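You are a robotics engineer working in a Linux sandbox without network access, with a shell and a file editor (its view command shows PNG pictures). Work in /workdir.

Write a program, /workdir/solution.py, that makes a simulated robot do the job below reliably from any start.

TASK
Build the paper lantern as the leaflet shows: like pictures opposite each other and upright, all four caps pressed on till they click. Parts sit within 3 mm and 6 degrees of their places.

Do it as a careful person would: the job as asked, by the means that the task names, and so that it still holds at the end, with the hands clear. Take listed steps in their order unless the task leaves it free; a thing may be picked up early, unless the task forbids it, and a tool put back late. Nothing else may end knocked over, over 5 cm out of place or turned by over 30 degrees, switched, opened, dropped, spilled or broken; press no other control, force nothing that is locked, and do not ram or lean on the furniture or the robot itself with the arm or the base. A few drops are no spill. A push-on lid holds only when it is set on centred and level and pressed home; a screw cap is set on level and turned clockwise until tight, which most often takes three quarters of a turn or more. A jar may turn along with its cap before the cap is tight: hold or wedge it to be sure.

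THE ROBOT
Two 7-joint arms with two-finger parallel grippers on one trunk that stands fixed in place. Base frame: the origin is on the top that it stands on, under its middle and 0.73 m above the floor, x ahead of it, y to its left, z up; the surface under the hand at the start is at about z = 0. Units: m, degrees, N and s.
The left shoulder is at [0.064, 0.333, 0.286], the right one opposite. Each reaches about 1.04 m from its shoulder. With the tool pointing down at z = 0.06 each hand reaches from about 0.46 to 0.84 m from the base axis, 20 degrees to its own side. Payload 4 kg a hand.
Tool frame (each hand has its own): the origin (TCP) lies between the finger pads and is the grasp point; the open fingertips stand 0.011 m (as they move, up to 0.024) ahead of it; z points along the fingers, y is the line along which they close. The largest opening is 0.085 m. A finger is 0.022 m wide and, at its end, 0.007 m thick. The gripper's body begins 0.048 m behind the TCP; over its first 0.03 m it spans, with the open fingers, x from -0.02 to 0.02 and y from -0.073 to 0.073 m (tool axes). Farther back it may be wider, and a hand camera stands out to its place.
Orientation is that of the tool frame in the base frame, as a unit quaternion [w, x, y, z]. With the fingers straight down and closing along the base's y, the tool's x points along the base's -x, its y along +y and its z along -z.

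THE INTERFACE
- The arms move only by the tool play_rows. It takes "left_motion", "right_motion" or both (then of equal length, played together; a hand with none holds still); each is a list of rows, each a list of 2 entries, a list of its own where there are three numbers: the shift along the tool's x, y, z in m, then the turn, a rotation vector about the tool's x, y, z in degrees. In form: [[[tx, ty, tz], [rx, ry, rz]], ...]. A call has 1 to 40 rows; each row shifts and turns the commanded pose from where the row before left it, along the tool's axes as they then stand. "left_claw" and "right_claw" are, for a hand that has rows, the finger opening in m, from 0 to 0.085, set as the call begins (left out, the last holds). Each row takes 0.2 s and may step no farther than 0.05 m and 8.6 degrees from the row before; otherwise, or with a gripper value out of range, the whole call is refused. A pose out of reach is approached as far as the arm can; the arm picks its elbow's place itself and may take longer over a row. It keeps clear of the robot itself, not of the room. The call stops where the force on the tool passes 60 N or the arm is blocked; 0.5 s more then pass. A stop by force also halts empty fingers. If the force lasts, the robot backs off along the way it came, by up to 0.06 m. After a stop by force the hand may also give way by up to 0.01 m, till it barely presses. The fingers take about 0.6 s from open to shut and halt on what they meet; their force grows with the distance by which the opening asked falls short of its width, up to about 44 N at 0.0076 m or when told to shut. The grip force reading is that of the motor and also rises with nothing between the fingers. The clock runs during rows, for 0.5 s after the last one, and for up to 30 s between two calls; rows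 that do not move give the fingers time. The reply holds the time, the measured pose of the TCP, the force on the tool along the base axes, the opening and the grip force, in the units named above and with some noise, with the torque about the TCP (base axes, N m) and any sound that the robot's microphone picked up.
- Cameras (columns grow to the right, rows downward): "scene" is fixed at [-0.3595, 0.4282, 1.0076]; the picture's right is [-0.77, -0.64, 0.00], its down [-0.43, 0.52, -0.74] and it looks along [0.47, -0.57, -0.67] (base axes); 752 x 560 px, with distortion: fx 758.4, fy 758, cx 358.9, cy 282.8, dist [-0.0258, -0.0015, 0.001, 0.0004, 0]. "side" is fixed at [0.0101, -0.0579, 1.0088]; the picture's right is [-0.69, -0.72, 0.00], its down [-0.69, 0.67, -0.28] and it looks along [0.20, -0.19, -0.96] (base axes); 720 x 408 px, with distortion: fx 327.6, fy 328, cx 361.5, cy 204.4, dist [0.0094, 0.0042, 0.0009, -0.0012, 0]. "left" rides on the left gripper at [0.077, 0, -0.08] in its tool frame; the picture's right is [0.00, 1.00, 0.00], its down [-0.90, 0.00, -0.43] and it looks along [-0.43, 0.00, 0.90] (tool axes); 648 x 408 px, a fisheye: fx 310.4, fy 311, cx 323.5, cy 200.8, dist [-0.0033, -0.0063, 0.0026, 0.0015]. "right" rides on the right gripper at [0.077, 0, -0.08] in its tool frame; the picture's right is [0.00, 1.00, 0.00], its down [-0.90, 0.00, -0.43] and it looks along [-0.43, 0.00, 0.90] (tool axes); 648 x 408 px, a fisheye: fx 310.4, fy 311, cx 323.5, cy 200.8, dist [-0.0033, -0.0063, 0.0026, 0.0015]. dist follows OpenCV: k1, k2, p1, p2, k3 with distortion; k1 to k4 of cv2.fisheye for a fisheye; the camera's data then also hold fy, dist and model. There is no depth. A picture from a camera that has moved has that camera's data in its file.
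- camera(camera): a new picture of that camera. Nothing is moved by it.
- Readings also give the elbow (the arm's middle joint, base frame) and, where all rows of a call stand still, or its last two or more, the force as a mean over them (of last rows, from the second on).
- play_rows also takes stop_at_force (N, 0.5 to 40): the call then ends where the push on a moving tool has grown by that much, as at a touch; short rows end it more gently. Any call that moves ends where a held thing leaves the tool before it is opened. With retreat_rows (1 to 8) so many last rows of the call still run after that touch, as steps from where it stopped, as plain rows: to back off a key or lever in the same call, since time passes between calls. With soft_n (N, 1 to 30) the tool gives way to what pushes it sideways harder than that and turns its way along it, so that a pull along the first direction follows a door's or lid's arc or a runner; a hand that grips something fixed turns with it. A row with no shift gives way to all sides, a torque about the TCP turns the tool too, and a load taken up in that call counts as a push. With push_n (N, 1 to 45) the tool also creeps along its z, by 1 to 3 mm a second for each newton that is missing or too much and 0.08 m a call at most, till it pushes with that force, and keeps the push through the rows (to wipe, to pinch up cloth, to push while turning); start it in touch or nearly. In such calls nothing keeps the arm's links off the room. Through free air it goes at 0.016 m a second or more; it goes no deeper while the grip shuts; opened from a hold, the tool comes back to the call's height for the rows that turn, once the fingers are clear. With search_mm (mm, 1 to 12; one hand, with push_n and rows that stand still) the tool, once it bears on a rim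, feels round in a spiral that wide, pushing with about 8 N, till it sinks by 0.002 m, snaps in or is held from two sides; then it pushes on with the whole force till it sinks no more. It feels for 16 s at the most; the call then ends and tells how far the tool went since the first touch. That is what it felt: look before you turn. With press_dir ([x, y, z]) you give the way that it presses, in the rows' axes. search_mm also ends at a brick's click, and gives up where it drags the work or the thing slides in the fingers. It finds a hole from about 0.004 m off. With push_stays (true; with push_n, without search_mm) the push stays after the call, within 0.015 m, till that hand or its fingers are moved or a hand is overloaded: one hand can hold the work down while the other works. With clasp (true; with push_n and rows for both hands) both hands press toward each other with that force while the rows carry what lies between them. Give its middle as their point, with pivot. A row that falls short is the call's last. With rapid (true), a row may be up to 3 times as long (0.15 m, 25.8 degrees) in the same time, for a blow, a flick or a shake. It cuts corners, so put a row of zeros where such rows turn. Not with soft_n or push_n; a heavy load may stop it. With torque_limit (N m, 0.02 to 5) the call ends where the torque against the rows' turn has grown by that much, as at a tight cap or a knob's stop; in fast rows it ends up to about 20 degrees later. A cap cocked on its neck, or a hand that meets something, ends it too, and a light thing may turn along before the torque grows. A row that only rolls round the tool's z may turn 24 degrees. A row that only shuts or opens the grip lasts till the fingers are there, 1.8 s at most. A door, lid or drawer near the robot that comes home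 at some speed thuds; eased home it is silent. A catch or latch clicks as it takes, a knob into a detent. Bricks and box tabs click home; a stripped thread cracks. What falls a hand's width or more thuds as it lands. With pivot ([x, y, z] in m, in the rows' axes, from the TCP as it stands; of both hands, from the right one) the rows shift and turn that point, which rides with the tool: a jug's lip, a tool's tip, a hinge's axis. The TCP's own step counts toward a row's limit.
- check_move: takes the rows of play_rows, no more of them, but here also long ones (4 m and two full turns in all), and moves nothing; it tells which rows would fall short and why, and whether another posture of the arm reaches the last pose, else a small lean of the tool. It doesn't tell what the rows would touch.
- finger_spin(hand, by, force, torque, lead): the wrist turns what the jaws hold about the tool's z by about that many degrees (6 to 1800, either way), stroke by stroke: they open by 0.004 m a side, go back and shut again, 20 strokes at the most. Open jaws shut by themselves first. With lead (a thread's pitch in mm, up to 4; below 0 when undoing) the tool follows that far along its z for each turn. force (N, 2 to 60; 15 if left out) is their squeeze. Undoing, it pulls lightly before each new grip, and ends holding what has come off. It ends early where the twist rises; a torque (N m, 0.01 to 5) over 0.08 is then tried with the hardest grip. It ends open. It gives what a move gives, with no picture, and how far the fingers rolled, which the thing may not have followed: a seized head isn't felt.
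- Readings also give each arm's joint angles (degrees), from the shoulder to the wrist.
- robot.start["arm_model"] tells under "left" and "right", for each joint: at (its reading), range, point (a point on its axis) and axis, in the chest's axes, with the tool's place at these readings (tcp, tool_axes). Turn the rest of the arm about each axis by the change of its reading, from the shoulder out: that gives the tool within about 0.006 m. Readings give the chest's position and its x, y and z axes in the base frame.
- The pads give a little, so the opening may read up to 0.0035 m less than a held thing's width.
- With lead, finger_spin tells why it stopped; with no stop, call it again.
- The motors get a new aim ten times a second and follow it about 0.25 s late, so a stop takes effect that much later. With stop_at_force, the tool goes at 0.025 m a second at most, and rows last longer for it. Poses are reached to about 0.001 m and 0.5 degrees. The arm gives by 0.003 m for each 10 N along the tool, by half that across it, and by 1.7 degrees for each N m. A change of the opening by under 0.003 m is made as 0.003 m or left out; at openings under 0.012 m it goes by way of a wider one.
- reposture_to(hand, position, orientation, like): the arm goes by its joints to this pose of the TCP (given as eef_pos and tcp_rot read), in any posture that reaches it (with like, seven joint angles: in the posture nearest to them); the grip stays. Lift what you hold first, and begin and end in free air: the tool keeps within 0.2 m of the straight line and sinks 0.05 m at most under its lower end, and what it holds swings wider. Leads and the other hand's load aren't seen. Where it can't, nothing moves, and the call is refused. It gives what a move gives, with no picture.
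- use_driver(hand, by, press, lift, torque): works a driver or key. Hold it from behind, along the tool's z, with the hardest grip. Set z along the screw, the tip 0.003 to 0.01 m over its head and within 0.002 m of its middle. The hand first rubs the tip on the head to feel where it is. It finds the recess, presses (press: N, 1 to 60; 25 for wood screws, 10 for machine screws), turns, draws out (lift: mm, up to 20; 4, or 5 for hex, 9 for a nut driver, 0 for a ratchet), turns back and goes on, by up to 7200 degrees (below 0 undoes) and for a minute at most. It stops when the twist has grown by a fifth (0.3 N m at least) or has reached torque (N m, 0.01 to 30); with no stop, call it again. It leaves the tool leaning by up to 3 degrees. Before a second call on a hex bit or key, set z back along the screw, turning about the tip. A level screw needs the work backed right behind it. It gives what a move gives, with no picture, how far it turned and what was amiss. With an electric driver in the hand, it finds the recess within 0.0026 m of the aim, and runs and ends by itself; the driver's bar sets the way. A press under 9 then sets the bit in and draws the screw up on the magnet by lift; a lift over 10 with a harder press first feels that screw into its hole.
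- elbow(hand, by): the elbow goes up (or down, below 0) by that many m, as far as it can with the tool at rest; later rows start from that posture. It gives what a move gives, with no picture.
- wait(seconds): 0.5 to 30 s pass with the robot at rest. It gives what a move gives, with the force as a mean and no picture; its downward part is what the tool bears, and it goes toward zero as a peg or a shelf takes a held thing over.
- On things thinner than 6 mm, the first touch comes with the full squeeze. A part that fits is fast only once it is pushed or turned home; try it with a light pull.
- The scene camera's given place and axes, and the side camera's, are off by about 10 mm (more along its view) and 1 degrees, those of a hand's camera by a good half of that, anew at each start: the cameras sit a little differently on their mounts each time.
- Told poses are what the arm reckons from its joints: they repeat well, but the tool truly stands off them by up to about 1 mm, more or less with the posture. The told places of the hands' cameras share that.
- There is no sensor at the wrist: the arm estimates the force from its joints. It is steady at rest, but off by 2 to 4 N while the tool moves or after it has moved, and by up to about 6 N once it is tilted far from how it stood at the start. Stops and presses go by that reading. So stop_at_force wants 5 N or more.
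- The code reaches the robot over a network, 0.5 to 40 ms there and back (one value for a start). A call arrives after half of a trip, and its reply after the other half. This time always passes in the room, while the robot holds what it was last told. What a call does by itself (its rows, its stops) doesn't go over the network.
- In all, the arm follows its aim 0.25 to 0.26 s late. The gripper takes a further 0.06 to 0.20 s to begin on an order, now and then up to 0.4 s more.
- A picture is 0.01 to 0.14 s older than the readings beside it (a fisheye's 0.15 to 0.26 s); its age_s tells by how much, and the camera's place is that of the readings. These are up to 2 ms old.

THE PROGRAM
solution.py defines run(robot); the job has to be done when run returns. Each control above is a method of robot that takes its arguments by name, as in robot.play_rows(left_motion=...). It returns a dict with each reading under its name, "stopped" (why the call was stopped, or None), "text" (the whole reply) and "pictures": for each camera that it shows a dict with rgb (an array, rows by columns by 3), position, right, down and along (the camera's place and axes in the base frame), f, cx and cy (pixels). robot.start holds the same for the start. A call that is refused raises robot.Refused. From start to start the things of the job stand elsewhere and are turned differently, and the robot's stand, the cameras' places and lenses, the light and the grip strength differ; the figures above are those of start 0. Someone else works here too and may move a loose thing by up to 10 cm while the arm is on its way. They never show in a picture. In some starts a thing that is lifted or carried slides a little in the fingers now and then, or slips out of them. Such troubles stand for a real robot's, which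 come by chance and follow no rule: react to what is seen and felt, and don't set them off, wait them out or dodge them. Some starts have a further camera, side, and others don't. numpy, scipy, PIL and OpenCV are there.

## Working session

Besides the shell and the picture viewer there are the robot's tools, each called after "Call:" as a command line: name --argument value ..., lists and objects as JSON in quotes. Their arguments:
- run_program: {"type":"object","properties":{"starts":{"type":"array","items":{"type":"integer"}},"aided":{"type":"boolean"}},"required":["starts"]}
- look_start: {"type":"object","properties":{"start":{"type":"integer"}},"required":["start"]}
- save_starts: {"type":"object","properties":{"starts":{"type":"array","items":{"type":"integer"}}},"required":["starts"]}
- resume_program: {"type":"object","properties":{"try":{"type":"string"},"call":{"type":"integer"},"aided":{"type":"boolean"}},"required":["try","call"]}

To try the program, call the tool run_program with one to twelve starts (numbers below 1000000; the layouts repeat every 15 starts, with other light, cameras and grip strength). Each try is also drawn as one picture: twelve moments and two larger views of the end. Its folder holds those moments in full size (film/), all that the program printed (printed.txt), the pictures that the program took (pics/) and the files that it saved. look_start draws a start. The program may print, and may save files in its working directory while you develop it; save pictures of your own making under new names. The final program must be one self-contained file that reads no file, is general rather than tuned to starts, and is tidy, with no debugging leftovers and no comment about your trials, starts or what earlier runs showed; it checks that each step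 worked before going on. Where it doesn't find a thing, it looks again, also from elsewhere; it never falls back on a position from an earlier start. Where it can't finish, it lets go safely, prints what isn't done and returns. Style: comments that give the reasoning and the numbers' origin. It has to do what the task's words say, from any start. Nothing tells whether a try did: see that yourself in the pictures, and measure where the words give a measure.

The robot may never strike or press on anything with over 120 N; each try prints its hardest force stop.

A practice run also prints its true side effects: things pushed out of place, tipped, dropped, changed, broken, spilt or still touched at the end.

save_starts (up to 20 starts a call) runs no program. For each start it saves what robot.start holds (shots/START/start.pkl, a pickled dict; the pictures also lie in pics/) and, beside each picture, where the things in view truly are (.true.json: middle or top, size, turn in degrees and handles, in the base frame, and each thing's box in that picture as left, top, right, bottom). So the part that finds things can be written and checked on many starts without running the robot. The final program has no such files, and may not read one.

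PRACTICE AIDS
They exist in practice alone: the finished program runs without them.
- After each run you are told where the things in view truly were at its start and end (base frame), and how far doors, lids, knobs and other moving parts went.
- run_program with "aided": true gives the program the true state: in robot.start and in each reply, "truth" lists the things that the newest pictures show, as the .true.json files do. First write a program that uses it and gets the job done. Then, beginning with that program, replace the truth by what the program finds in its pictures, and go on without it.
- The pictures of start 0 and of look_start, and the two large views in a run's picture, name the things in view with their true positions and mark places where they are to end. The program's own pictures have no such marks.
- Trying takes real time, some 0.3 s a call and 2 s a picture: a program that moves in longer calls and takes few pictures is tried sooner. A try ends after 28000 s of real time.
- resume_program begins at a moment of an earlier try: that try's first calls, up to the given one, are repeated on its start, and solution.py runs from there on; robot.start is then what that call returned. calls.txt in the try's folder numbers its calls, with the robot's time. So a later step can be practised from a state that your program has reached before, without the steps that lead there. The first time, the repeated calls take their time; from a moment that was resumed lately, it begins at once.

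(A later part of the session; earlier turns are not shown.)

```bash
cd /workdir && wc -l src/*.py && cat src/10_things.py
```

```text
   288 src/10_things.py
   248 src/20_arms.py
   464 src/30_vision.py
   239 src/40_plans.py
   296 src/50_hands.py
   460 src/60_cell.py
   271 src/65_clasp.py
   418 src/70_job.py
  2684 total
"""Builds the paper lantern: candle, four posts, toadstool panels, fir panels, crown, four caps.

The program keeps a model of the table: every thing is a few convex solids with a colour and a
pose. The hand cameras fill that model in, and correct it just before each grip and each fit.
Grips and paths are chosen by trying candidates against the model, every fit is made with a
guarded move, and every part is looked at again before the next one is fetched.

Units are m, degrees and N. A pose is a 4 x 4 matrix in the robot's base frame.
"""
import copy
import heapq
import itertools

import cv2
import numpy as np
from scipy.optimize import linear_sum_assignment
from scipy.spatial import ConvexHull
from scipy.spatial.transform import Rotation


class Trouble(Exception):
    """A step did not work; the text says what was seen or felt."""


class OutOfReach(Trouble):
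    """A move was not begun, as no path was found or the arm could not follow it."""


class Stuck(Exception):
    """The job cannot be finished; the text says why."""


# ------------------------------------------------------------------------------------------ poses

def shift(x=0.0, y=0.0, z=0.0):
    pose = np.eye(4)
    pose[:3, 3] = x, y, z
    return pose


def turn(axis, degrees):
    """Rotation about 'x', 'y' or 'z'; an array of angles gives a stack of poses."""
    angle = np.radians(degrees)
    pose = np.tile(np.eye(4), np.shape(angle) + (1, 1))
    i, j = {'x': (1, 2), 'y': (2, 0), 'z': (0, 1)}[axis]
    pose[..., i, i] = pose[..., j, j] = np.cos(angle)
    pose[..., j, i] = np.sin(angle)
    pose[..., i, j] = -np.sin(angle)
    return pose


def nudge(step):
    """Pose from a shift and a rotation vector in radians."""
    pose = shift(*step[:3])
    pose[:3, :3] = Rotation.from_rotvec(step[3:6]).as_matrix()
    return pose


def step_between(start, end):
    """Shift and rotation vector (radians), in the axes of start, that lead to end."""
    pose = inverse(start) @ end
    return np.r_[pose[:3, 3], Rotation.from_matrix(pose[:3, :3]).as_rotvec()]


def on_table(x, y, yaw=0.0, z=0.0):
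    return shift(x, y, z) @ turn('z', yaw)


def inverse(pose):
    return np.linalg.inv(pose)


def carry(pose, points):
    """Points of a frame, expressed in that frame's parent."""
    return np.asarray(points) @ np.swapaxes(pose[..., :3, :3], -1, -2) + pose[..., None, :3, 3]


def place_of(pose):
    return pose[..., :3, 3]


def yaw_of(pose):
    return np.degrees(np.arctan2(pose[..., 1, 0], pose[..., 0, 0]))


def lean_of(tool):
    """Degrees between the fingers and straight down."""
    return np.degrees(np.arccos(np.clip(-tool[..., 2, 2], -1, 1)))


def apart(first, second):
    """Distance and angle between two poses."""
    step = step_between(first, second)
    return length(step[:3]), np.degrees(length(step[3:]))


def near(first, second, distance, angle):
    return np.less(apart(first, second), (distance, angle)).all()


def wrap(degrees, period=360.0):
    return (degrees + period / 2) % period - period / 2


def length(vectors):
    return np.linalg.norm(vectors, axis=-1)


def unit(vectors):
    return vectors / (length(vectors)[..., None] + 1e-12)


def flattened(turned):
    """A rotation matrix, turned the least so that one of its axes stands upright."""
    axis = turned[:, np.abs(turned[2]).argmax()]
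    axis = axis * np.sign(axis[2])
    return Rotation.from_rotvec(unit(np.cross(axis, (0, 0, 1))) * np.arccos(min(1, axis[2]))).as_matrix() @ turned


DOWN = np.diag([-1.0, 1.0, -1.0, 1.0])      # fingers down, closing along y
QUARTERS = (0, 90, 180, 270)


# ----------------------------------------------------------------------------------------- things

class Solid:
    """A convex piece of a thing: corners and faces for the cameras, a bounding box for paths."""

    def __init__(self, points, colour, frame=np.eye(4), round_=False, mark=False):
        low, high = points.min(0), points.max(0)
        self.frame, self.half = frame @ shift(*(low + high) / 2), (high - low) / 2
        self.points = carry(frame, points)
        self.faces = np.unique(ConvexHull(self.points).equations.round(7), axis=0)
        self.colour, self.round = colour, round_
        self.mark = mark        # a mark is the mouth of a hole: seen, but in nobody's way

    def holds(self, points):
        return (points @ self.faces[:, :3].T + self.faces[:, 3] < 0).all(-1)


def block(size, at, colour, frame=np.eye(4), mark=False):
    """A box that stands on the point at."""
    corners = np.array(list(itertools.product((-0.5, 0.5), (-0.5, 0.5), (0, 1)))) * size
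    return Solid(corners, colour, frame @ shift(*at), mark=mark)


def lathe(profile, at, colour, mark=False):
    """A round solid from (radius, height) pairs."""
    angles = np.radians(np.arange(0, 360, 15))
    rings = [np.c_[r * np.cos(angles), r * np.sin(angles), np.full(len(angles), z)] for r, z in profile]
    return Solid(np.vstack(rings), colour, shift(*at), round_=True, mark=mark)


# The kit's sizes were measured in close pictures and by touch. A thing's origin is the middle of
# its foot, z is up as it stands in the lantern.
CORNER = 0.058          # sockets, posts, panels and crown holes lie this far from the middle
BASE_TOP = 0.026
TENON = 0.014           # a post's square foot, which sinks into the socket
SHOULDER = 0.145        # of a post, over its foot; the pin stands on it
PIN = 0.024
PANEL_WIDTH, PANEL_HEIGHT = 0.104, 0.130
CROWN_THICK = 0.012
CAP_HEIGHT = 0.022
RECESS = 0.010          # the candle sinks this far into the base
CROWN_SEAT = BASE_TOP - TENON + SHOULDER
CORNERS = [(x * CORNER, y * CORNER) for x, y in ((-1, -1), (1, -1), (1, 1), (-1, 1))]
FILM = 0.0002           # thickness given to a mark

SHAPES = {
    'base': [block((0.156, 0.156, BASE_TOP), (0, 0, 0), 'brown')]
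    + [block((0.0124, 0.0124, FILM), (x, y, BASE_TOP), 'hole', mark=True) for x, y in CORNERS],
    'candle': [lathe([(0.020, 0), (0.020, 0.050)], (0, 0, 0), 'white'),
               lathe([(0.003, 0), (0.005, 0.008), (0.001, 0.022)], (0, 0, 0.050), 'flame')],
    'post': [block((0.020, 0.020, SHOULDER - TENON), (0, 0, TENON), 'wood'),
             block((0.012, 0.012, TENON), (0, 0, 0), 'wood'),
             lathe([(0.004, 0), (0.004, 0.019), (0.002, PIN)], (0, 0, SHOULDER), 'wood')],
    'panel': [block((PANEL_WIDTH, 0.0054, PANEL_HEIGHT), (0, 0, 0), 'wood')],
    'crown': [block((0.152, 0.030, CROWN_THICK), (0, 0.061, 0), 'brown', turn('z', a)) for a in QUARTERS]
    + [lathe([(0.00475, 0), (0.00475, FILM)], (x, y, CROWN_THICK), 'hole', mark=True) for x, y in CORNERS],
    'cap': [lathe([(0.011, 0), (0.011, 0.013), (0.0095, 0.0175), (0.006, 0.0207), (0.001, CAP_HEIGHT)],
                  (0, 0, 0), 'brown'),
            lathe([(0.004, 0), (0.004, FILM)], (0, 0, -FILM / 4), 'hole', mark=True)],
    'post rack': [block((0.200, 0.052, 0.024), (0, 0, 0), 'orange')],
    'panel rack': [block((0.132, 0.180, 0.028), (0, 0, 0), 'orange')],
    'paper box': [block((0.215, 0.155, 0.025), (0, 0, 0), 'white')],
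    'leaflet': [block((0.420, 0.004, 0.300), (0, 0, 0), 'white', shift(0, -0.0945, 0.004) @ turn('x', -30)),
                block((0.420, 0.193, 0.004), (0, 0, 0), 'white')]
    + [block((0.004, 0.100, 0.170), (x, 0.040, 0), 'white') for x in (-0.13, 0.13)],
}

# For each host and kind of part: where the parts stand in it, and how far they slide down into it.
# A post's grooves face its own +x and +y, and so its two neighbours in the lantern.
SEATS = {
    'post rack': {'post': ([shift(x, 0, 0.010) for x in (-0.075, -0.025, 0.025, 0.075)], TENON)},
    'panel rack': {'panel': ([shift(0, y, 0.006) for y in (-0.0675, -0.0225, 0.0225, 0.0675)], 0.022)},
    'base': {
        'candle': ([shift(z=BASE_TOP - RECESS)], RECESS),
        'post': ([turn('z', a) @ shift(-CORNER, -CORNER, BASE_TOP - TENON) for a in QUARTERS], TENON),
        'panel': ([turn('z', a) @ shift(0, -CORNER, BASE_TOP) for a in QUARTERS], CROWN_SEAT - BASE_TOP),
        'crown': ([shift(z=CROWN_SEAT)], PIN),
        'cap': ([shift(x, y, CROWN_SEAT + CROWN_THICK) for x, y in CORNERS], PIN - CROWN_THICK),
    },
}
PERIODS = {'leaflet': 360, 'panel rack': 180, 'post rack': 180, 'base': 90, 'crown': 90, 'paper box': 180}


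class Seat:
    """A place for a part: in the lantern, in a rack or, with no host, on the table."""

    def __init__(self, host, local, entry):
        self.host, self.local = host, local
        self.entry = entry      # how far the part slides down into it

    @property
    def pose(self):
        return self.local if self.host is None else self.host.pose @ self.local


class Thing:
    def __init__(self, kind, pose, seat=None, solids=None):
        self.kind, self.pose, self.seat, self.solids = kind, pose, seat, solids or SHAPES[kind]
        self.radius = max(length(solid.points).max() for solid in self.solids)
        self.picture = None     # of a panel: 'toadstool' or 'fir'
        self.built_in = False   # seen to sit right in the lantern
        self.strayed = False    # has fallen or been moved, and may lie anyhow
        self.seats = {part: [Seat(self, place, entry) for place in places]
                      for part, (places, entry) in SEATS.get(kind, {}).items()}

    @property
    def host(self):
        return self.seat and self.seat.host

    @property
    def place(self):
        return place_of(self.pose)

    @property
    def middle(self):
        points = carry(self.pose, np.vstack([solid.points for solid in self.solids]))
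        return (points.min(0) + points.max(0)) / 2

    @property
    def lowest(self):
        return min(carry(self.pose, solid.points)[:, 2].min() for solid in self.solids)

    def laid_flat(self, pose):
        """The pose nearest to this one in which it rests on the table."""
        corners = np.vstack([solid.points for solid in self.solids])
        middle, flat = (corners.min(0) + corners.max(0)) / 2, np.eye(4)
        flat[:3, :3] = flattened(pose[:3, :3])
        flat = shift(*carry(pose, [middle])[0]) @ flat @ shift(*-middle)
        return shift(z=-carry(flat, corners)[:, 2].min()) @ flat

    @property
    def tone(self):
        """Things of one tone cannot be told from each other by colour."""
        return 'pale' if self.solids[0].colour in ('wood', 'white') else self.solids[0].colour

    @property
    def shades(self):
        """The colours that its pixels may have."""
        own = {solid.colour for solid in self.solids} | {'hole'}
        return tuple(sorted(own | {'white', 'toadstool', 'fir'} if self.kind == 'panel' else own))

    def core(self, count=80):
        """Points spread through its body, in its own frame."""
        corners = np.vstack([solid.points for solid in self.solids])
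        points = np.random.default_rng(0).uniform(corners.min(0), corners.max(0), (4 * count, 3))
        return points[np.any([solid.holds(points) for solid in self.solids], 0)][:count]

    def skin(self, spacing=0.016):
        """Points on the edges of its solids' boxes, in its own frame, to test a path with."""
        points = []
        for solid in self.solids:
            if not solid.mark:
                axes = [np.linspace(-h, h, int(np.ceil(2 * h / spacing)) + 1) for h in solid.half]
                grid = np.array(list(itertools.product(*axes)))
                points.append(carry(solid.frame, grid[np.isclose(np.abs(grid), solid.half).sum(1) >= 2]))
        return np.vstack(points)


def move_group(group, pose):
    """Moves things together, so that the first comes to a pose."""
    move = pose @ inverse(group[0].pose)
    for thing in group:
        thing.pose = move @ thing.pose
```

```bash
cd /workdir && cat src/70_job.py
```

```text
# --------------------------------------------------------------------------------------- building

# The leaflet's steps: the kind of part, its picture, and which of the base's seats for that kind it takes.
STEPS = [('candle', None, [0]), ('post', None, [0, 1, 2, 3]), ('panel', 'toadstool', [0, 2]), ('panel', 'fir', [1, 3]),
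         ('crown', None, [0]), ('cap', None, [0, 1, 2, 3])]
# How a part may be off between the pads, which leave it free in their own plane only.
IN_HAND = (0.0007, 0.0003, 0.001, 0.3, 1.2, 0)
TURNED = (0.001, 0.0003, 0.0005, 0.3, 4, 0)         # its height is known by touch
SLID = (0.004, 0.0003, 0.006, 0.3, 6, 0)
# Where a part is tried in turn, along the tool's x and y. The second try is set on the rim on purpose: that
# tells how far the part has slid. The camera judges x less well, as it looks at the part from that side.
RETRIES = [(0, 0), (0, 0.007), (0, 0), (0.0015, 0), (-0.0015, 0), (0, 0.0012), (0, -0.0012), (0.003, 0), (-0.003, 0)]
PATIENCE = 30       # mishaps after which the job is given up


class Builder:
    def __init__(self, cell):
        self.cell, self.base = cell, cell.base
        self.clicked = []           # caps that were heard to click
        self.silent = []            # caps, once for each press that gave no click
        self.move = None            # the move under way
        self.aim = None             # the tool pose that it is making for
        self.refused_by = []        # hosts that the part in hand would not go into
        self.misses = 0             # how often in a row a part seemed to be out of its place
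        self.missed = []            # parts in the lantern, once for each time that they were gone for in vain

    def build(self):
        for _ in range(PATIENCE):
            try:
                self.recover()
                while self.undone():
                    self.advance()
                return self.check_lantern()
            except Trouble as trouble:
                print('Going on after this:', trouble)
                self.note(trouble)
        raise Stuck('too many things went wrong')

    def undone(self):
        """The steps that are not done, each as a name, its loose parts and its free seats."""
        taken, steps = [thing.seat for thing in self.cell.things], []
        for kind, picture, numbers in STEPS:
            seats = [self.base.seats[kind][number] for number in numbers]
            parts = [part for part in self.cell.all(kind) if part.picture == picture]
            placed = [part for part in parts if part.seat in seats]
            if kind == 'cap' and (unpressed := [cap for cap in placed if not cap.built_in]):
                steps.append(('press the caps', unpressed, []))
            if len(placed) < len(seats):
                steps.append((' '.join(filter(None, ('put in', str(len(seats) - len(placed)), picture, kind))),
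                              [part for part in parts if part not in placed],
                              [seat for seat in seats if seat not in taken]))
        return steps

    def advance(self):
        _, parts, seats = self.undone()[0]
        if not parts:
            raise Stuck('a part is missing')
        if not seats:
            return self.press(parts[0])
        for part in self.cell.family(self.base)[1:]:
            part.built_in |= part.kind != 'cap' and part.seat in self.base.seats[part.kind]
        move = self.move = self.choose(parts, seats)
        if move.hand.held is None:
            self.fetch(move)
        self.deliver(move)
        self.move = None
        self.check_part(move)

    # ------------------------------------------------------------------------------ choosing

    def choose(self, parts, seats):
        """The next move. A part that has strayed or sits askew comes first, as it may be in the way of the rest."""
        cell = self.cell
        held = [[hand.held] for hand in cell.hands if hand.held is not None]
        first = [part for part in parts if part.host is self.base or part.strayed]
        for some in held or [[part] for part in first] + [[part for part in parts if part not in first]]:
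            if some and some[0].host is self.base and self.missed.count(some[0]) > 2:
                self.leave(some[0], seats)
            if some and (move := self.plan(some, seats, some[0] in parts)):
                return move
        part = (held or [first or parts])[0][0]
        if self.refused_by or any(hand.barred for hand in cell.hands):
            for failures in (self.refused_by, *(hand.barred for hand in cell.hands)):
                failures.clear()
            raise Trouble(f'every way with the {part.kind} has failed once')
        if part.host is self.base:
            self.leave(part, seats)
        if not part.strayed:
            part.strayed = True
            raise Trouble(f'none of the usual grips serves for the {part.kind}')
        for clasp in clasps(cell, part) if part.kind == 'panel' and not held else ():
            if self.leads_on(clasp, seats, 1) or self.leads_on(clasp, seats, 2):
                clasp.stand_up()
                raise Trouble('the panel had to be stood up')
        if part.host is None and not held and self.shove(part):
            cell.lose(part)
            raise Trouble(f'the {part.kind} lay awkwardly and had to be pushed aside')
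        raise Stuck(f'neither arm can bring the {part.kind} to its place')

    def leave(self, part, seats):
        """Gives up on a part that seems askew in the lantern; the last check tells whether it really is."""
        part.seat = min(seats, key=lambda seat: length(place_of(seat.pose) - part.place))
        raise Trouble(f'the {part.kind} cannot be gripped again and stays as it is')

    def plan(self, parts, seats, wanted):
        """A move straight into the lantern if there is one, else to where the part can be gripped anew."""
        move = best_move(self.cell.hands, parts, seats) if wanted and self.base not in self.refused_by else None
        for further in (1, 2) if wanted else (0,):
            move = move or next(filter(None, (self.way_down(part, seats, further) for part in parts)), None)
        return move

    def way_down(self, part, seats=(), further=0, upright=False):
        """The best move that sets a part down outside the lantern, or None.

        If further is given, so many more moves at most have to bring it on to one of the seats. A
        post that lies awkwardly needs two: it is laid where it can be stood up in its rack.
        """
        spare = [seat for seat in self.cell.spare_seats(part) if seat.host not in self.refused_by
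                 and (seat.pose[2, 2] > 0.9 or not upright)]
        moves = filter(None, (next(moves, None) for moves in offers_for(self.cell.hands, part, spare)))
        moves = sorted(moves, key=lambda move: move.cost + 90 * (move.goal[2, 2] < 0.9)
                       + 150 * length(place_of(move.goal) - part.place))
        return next((move for move in moves
                     if (not further or self.leads_on(move, seats, further)) and move.path() is not None), None)

    def leads_on(self, move, seats, further):
        """Whether a part could go on to one of the seats from where a move leaves it."""
        cell, things, there = self.cell, self.cell.things, Thing(move.thing.kind, move.landing, move.seat)
        cell.things, there.strayed = [there if thing is move.thing else thing for thing in things], move.thing.strayed
        onward = (self.way_down(there, seats, further - 1, upright=True) if further > 1
                  else best_move(cell.hands, [there], seats))
        cell.things = things
        return onward is not None

    # ----------------------------------------------------------------------------- one part

    def shove(self, part):
        """Pushes a part to where the hands have more room, and tells whether there was a way to do so."""
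        for push, hand in itertools.product(pushes_for(self.cell.hands, part, self.cell.table), self.cell.hands):
            for over, behind, *_, end, risen in ways_to_push(hand, part, push)[:4]:
                try:
                    hand.go(over, 0)
                except OutOfReach:
                    continue
                if hand.can_follow([behind, end, risen]):
                    self.cell.doubted = part.place
                    if not hand.feel(behind, 8):
                        hand.feel(end, 10)
                    hand.straight(shift(z=0.05) @ hand.tool, 0.015)
                    return True
        return False

    def fetch(self, move):
        cell, hand, thing, handling = self.cell, move.hand, move.thing, HANDLING[move.thing.kind]
        self.aim = thing.pose @ move.grip
        hand.go(self.aim @ shift(z=-handling.standoff), opening_for(thing))
        views, group = [hand.steady_look()], cell.family(thing.host or thing)
        score = best_fit(views, group, cell.things, [(group[0].pose, STEADY, 5), (group[0].pose, FLAT, 12)])
        if thing.host:
            ways = [(thing.pose, PLAY.get(thing.kind, SNUG), 5)]
            score = min(score, best_fit(views, [thing], cell.things, ways, thing.pose) + 0.15)
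        # A poor picture must not outweigh a second look for ever.
        if score < 0.5 / (1 + 0.5 * self.misses) and filling(views, group, cell.things)[1] > SPECK:
            self.misses += 1
            if thing.strayed and thing.host is None:        # it may lie in another attitude than was thought
                cell.lose(thing)
            raise Trouble(f'the {thing.kind} is not where it was')
        self.misses, self.aim = 0, thing.pose @ move.grip
        pick, rise = self.aim, lift_height(thing)
        if not hand.can_follow([pick, shift(z=rise) @ pick]):
            raise OutOfReach(f'the {hand.side} arm cannot take the {thing.kind} that way')
        path = move.path()
        if path is None or not hand.can_follow([pick, *thinned(np.vstack(path)), move.goal @ move.grip]):
            self.aim = move.goal @ move.grip
            raise OutOfReach(f'the {hand.side} arm cannot bring the {thing.kind} to its place that way')
        hand.settle(pick @ shift(z=-handling.standoff + 0.015))
        if hand.feel(pick, 8):
            hand.barred.append(pick)
            raise Trouble(f'the fingers met something on their way to the {thing.kind}')
        hand.settle(pick)
        back = thing.host and Move(hand, thing, move.grip, thing.seat, inverse(thing.seat.pose) @ thing.pose, 0)
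        hand.grasp(thing, move.grip)
        hand.straight(shift(z=rise) @ hand.tool, 0.015)
        self.look_at_held(hand)
        if back and apart(move.grip, hand.grip)[0] > 0.015:     # half of the hold is gone: it would fall on the way
            hand.straight(shift(z=rise) @ back.goal @ hand.grip, 0.005)
            self.deliver(back)
            raise Trouble(f'the {thing.kind} had slid in the fingers and was put back')

    def fit_held(self, hand, views, touched):
        """Fits the held part to its own hand's picture, and tells whether all looks as it was thought to be.

        The camera sees the plane of the pads edge-on, so a slide and a turn look much alike. They
        are told apart only once the part has touched down, and given a free rein only then, or
        when the picture does not fit at all.
        """
        things, thing, before, frame = self.cell.things, hand.held, hand.held.pose, hand.pads
        turned = frame @ turn('y', (0, -5, 5, -12, 12, -25, 25, -45, 45)) @ inverse(frame) @ before
        if touched:
            score = best_fit(views, [thing], things, [(pose, TURNED, 12) for pose in turned[:5]], frame, 0.05, 0.9)
        else:
            slid = (*turned[3:], shift(z=-0.005) @ before, shift(z=-0.014) @ before) * (thing.kind != 'cap')
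            ways = [(before, IN_HAND, 6)] + [(pose, SLID, 12) for pose in slid]
            score = best_fit(views, [thing], things, ways, frame, 0.25, 0.5)
        return score > 0.85 and near(before, thing.pose, 0.003, 2)

    def fit_face(self, hand, views):
        """Has the other hand look at a held panel's face. One that has turned would prise the posts apart.

        The two arms agree to about 2 mm only, so what is found counts only if it is farther off than that.
        """
        panel, before, frame = hand.held, hand.held.pose, hand.pads
        if face := hand.other.view_of_face(panel):
            turned = frame @ turn('y', (0, -10, 10, -20, 20, -32, 32)) @ inverse(frame) @ before
            ways = [(shift(z=z) @ pose, SLID, 12) for z in (0, -0.014, -0.028, 0.014, 0.028) for pose in turned]
            score = best_fit(views + [face], [panel], self.cell.things, ways, frame, bonus=0.02)
            if score < 0.45 or near(before, panel.pose, 0.003, 1.5):
                panel.pose = before

    def look_at_held(self, hand, host=None, touched=False):
        """Corrects how the held part sits in the fingers and, in the same picture, where its host stands."""
        cell, thing, views = self.cell, hand.held, [hand.steady_look()]
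        as_thought = self.fit_held(hand, views, touched)
        if thing.kind == 'panel' and (host is not None or not as_thought):
            self.fit_face(hand, views)
        hand.grip = inverse(thing.pose) @ hand.tool
        if host is not None:
            ways = [(host.pose, (0.001, 0.001, 0, 0, 0, 0.5), 6), (host.pose, FLAT, 12)]
            group = cell.family(host)
            if filling(views, group, cell.things)[1] > SPECK and best_fit(
                    views, group, cell.things, ways, bonus=0.25) < 0.35 / (1 + self.misses):
                self.misses += 1
                raise Trouble(f'the {host.kind} is not where it was')

    def deliver(self, move):
        hand, thing, handling = move.hand, move.thing, HANDLING[move.thing.kind]
        self.aim, clicks = move.goal @ hand.grip, self.cell.clicks
        self.check_hold(move)
        hand.go(shift(z=move.seat.entry + handling.hover) @ self.aim)
        self.check_hold(move)
        self.put_in(move)
        hand.held, thing.pose, thing.seat = None, move.landing, move.seat
        self.refused_by, self.misses = [], 0
        hand.set_fingers(handling.width + 0.014)
        hand.straight(hand.tool @ shift(z=-handling.standoff), 0.02)
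        if thing.kind == 'cap' and thing.host is self.base and self.cell.clicks > clicks:
            self.clicked.append(thing)

    def check_hold(self, move):
        """Fingers that have closed further hold a cap by its dome, where it tilts: it has to be gripped anew."""
        if move.thing.kind == 'cap' and move.seat.host and move.hand.reading('opening') < move.hand.gripped - 0.0008:
            self.refused_by.append(move.seat.host)
            raise Trouble('the cap has slid in the fingers')

    def put_in(self, move):
        """Lowers the held part into its seat until it touches. One that stops early is lifted and tried again.

        A cap is let go just above the bead of its pin, and pressed afterwards. A panel that catches by
        one corner turns in the fingers from about 6 N on and would prise the posts apart, so it creeps in.
        """
        hand, thing, seat, handling = move.hand, move.thing, move.seat, HANDLING[move.thing.kind]
        end = 0.003 if thing.kind == 'cap' and seat.host is self.base else (move.landing - move.goal)[2, 3] - 0.004
        for attempt, offset in enumerate(RETRIES):
            if attempt != 1:
                self.look_at_held(hand, seat.host, attempt > 1)
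            elif thing.kind == 'panel':         # the other hand sees how far it has slid
                continue
            home = shift(*hand.tool[:2, :2] @ offset) @ move.goal @ hand.grip
            hand.settle(shift(z=seat.entry + handling.hover) @ home)
            stopped = handling.sag > 0.01 and hand.feel(shift(z=seat.entry + 0.011) @ home, 8)
            if not stopped:
                hand.settle(shift(z=seat.entry + 0.011) @ home)
                stopped = thing.kind == 'panel' and hand.creep(shift(z=seat.entry - 0.007) @ home, 3 + 0.5 * attempt)
            if not stopped:
                hand.feel(shift(z=end) @ home, handling.push)
            height = thing.place[2] - move.goal[2, 3]
            if seat.host is None or height < min(0.7 * seat.entry, handling.hover):
                return
            if height > seat.entry - 0.005:         # it stands on the rim, which tells how far it has slid
                end -= max(0, height - seat.entry) * (end < 0)
                thing.pose = shift(z=seat.entry - height) @ thing.pose
                hand.grip, height = inverse(thing.pose) @ hand.tool, seat.entry
            hand.straight(shift(z=seat.entry + handling.hover - height) @ hand.tool, 0.015)
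        self.refused_by.append(seat.host)
        raise Trouble(f'the {thing.kind} does not go into the {seat.host.kind}')

    def press(self, cap):
        """Presses a cap home with the shut fingertips: in a grip it would ride up between the pads.

        A cap clicks at 14 to 21 N and sinks by 1.3 mm as it does. The arm gives about 0.6 mm for each newton.
        """
        cell, top = self.cell, cap.place + (0, 0, CAP_HEIGHT)
        hands = sorted(cell.hands, key=lambda hand: length(place_of(hand.tool) - top))
        hand = next((hand for hand in hands if hand.aim_at(top, fingertips(0) + 0.025, 0)), None)
        if hand is None:
            raise Stuck('neither arm can press a cap')
        tool = hand.tool
        edge = np.clip(-0.05 * tool[2, :2], -0.007, 0.007)      # a leaning hand presses with its lower edge
        tool[:3, 3] = top - tool[:3, :3] @ (*edge, fingertips(0))
        hand.play([STILL] * 3, 0)
        hand.settle(shift(z=0.016) @ tool)
        clicks, sunk = cell.clicks, 0
        hand.feel(shift(z=0.005) @ tool, 8)
        hand.play([STILL] * 3)
        at_rest = hand.reading('contact_force')[2]
        while sunk < 0.04 and hand.tool[2, 3] > tool[2, 3] - 0.006:
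            aim = tool.copy()
            aim[2, 3], sunk = hand.tool[2, 3] - 0.003, sunk + 0.003
            hand.play(rows_through([hand.tool, aim]) + [STILL] * 2)
            if cell.clicks > clicks and cap not in self.clicked:
                self.clicked.append(cap)
            if hand.reading('contact_force')[2] - at_rest > (24 if cap in self.clicked else 38):
                break
        bare = hand.tool[2, 3] < tool[2, 3] - 0.006
        hand.straight(shift(z=sunk + 0.03) @ hand.tool, 0.015)
        self.silent += [cap] * (cap not in self.clicked)
        cap.built_in = cap in self.clicked or self.silent.count(cap) > 2
        if not cap.built_in:
            cell.doubted = cap.place
            if bare:
                cell.lose(cap)
            raise Trouble('the fingers met no cap' if bare else 'a cap did not click')

    # ------------------------------------------------------------------------------- checks

    def check_part(self, move):
        """Looks at a part that was let go, from above and from its outer side."""
        cell, thing, views = self.cell, move.thing, [move.hand.steady_look()]
        cell.doubted = thing.place
        if thing.kind == 'cap' and thing.host is None:      # let go from over the table, it may roll or tip
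            cell.lose(thing)
            return cell.review(thing.place)
        if thing.host is self.base:
            x, y, _ = thing.middle - self.base.place
            outward = np.degrees(np.arctan2(y, x)) if np.hypot(x, y) > 0.02 else 180
            views += filter(None, [move.hand.view_of(thing.middle, 0.15, 45, outward)])
        checked = [thing.host] * (thing.host is not None) + [thing] * (thing not in self.clicked)
        if not all(cell.verify(views, each) for each in checked):
            raise Trouble(f'the {thing.kind} is not where it was put')
        if move.seat.host is self.base and thing.seat is not move.seat:
            raise Trouble(f'the {thing.kind} does not sit right')
        cell.doubted = None

    def check_lantern(self):
        """Looks at the finished lantern from two corners, and gives what is amiss."""
        cell = self.cell
        views = cell.look_round(self.base.place + (0, 0, 0.1), 0.17, yaw_of(self.base.pose) + np.array([45, 225]), 55)
        amiss = ['a cap was not heard to click' for cap in cell.all('cap') if cap not in self.clicked]
        for part in cell.family(self.base):
            filled, pixels = filling(views, [part], cell.things)
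            if pixels > SPECK and filled < 0.4 and part.kind != 'candle':     # the candle stands in the shade
                amiss.append(f'a {part.kind} does not show in its place')
            if part.host is self.base and not stands_in(part, part.seat):
                amiss.append(f'a {part.kind} sits askew')
            picture, upright = picture_on(views, part, cell.things) if part.kind == 'panel' else (None, 0)
            if picture not in (None, part.picture) or upright < -6:
                amiss.append(f'the place of an upright {part.picture} shows something else')
        return amiss

    # ------------------------------------------------------------------------------ mishaps

    def note(self, trouble):
        """Learns from a move that failed: a pose is not tried again, or its place is looked at."""
        if self.move is not None and isinstance(trouble, OutOfReach):
            self.move.hand.barred.append(self.aim)
        elif self.move is not None:
            self.cell.doubted = self.move.thing.middle
            self.missed += [self.move.thing] * (self.move.thing.host is self.base)

    def recover(self):
        """Takes the hand out of the work the way that it came in, and brings the model up to date."""
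        cell, move, self.move = self.cell, self.move, None
        if move is not None:
            hand, handling = move.hand, HANDLING[move.thing.kind]
            if hand.held is None:
                hand.set_fingers(max(hand.reading('opening'), handling.width + 0.014))
            ways_out = [hand.tool @ shift(z=-0.06)] * (hand.held is None) + [shift(z=0.03) @ hand.tool]
            free = hand.room().allows(np.array(ways_out), hand.tool_balls(), 0)
            if free.any():
                hand.straight(ways_out[free.argmax()], 0.015)
        if cell.doubted is not None or cell.lost:
            cell.review(cell.lost[0][0].place if cell.doubted is None else cell.doubted)

    def put_away(self):
        """Sets down what is still in a hand: in a spare place, or else wherever it touches first."""
        for hand in self.cell.hands:
            try:
                self.refused_by = []
                if hand.held is not None and (move := self.way_down(hand.held)):
                    self.deliver(move)
            except Trouble as trouble:
                print('While setting a part down:', trouble)
            if hand.held is not None:
                hand.held = None
                hand.feel(shift(z=-hand.tool[2, 3]) @ hand.tool, 8)
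                hand.set_fingers(hand.reading('opening') + 0.014)
                hand.straight(hand.tool @ shift(z=-0.06))


def run(robot):
    cell, builder = Cell(robot), None
    try:
        cell.survey()
        cell.inspect('post')
        cell.inspect('panel')
        builder = Builder(cell)
        amiss = builder.build()
        print('Not done: ' + ', '.join(amiss) if amiss else 'The lantern is built.')
    except (Trouble, Stuck) as reason:
        print('Cannot finish:', reason)
        print('Not done:', ', '.join(step[0] for step in builder.undone()) if builder else 'all steps')
    try:
        if builder:
            builder.put_away()
        for hand in cell.hands:
            hand.park()
    except Trouble as trouble:
        print('The hands could not be taken clear:', trouble)
```

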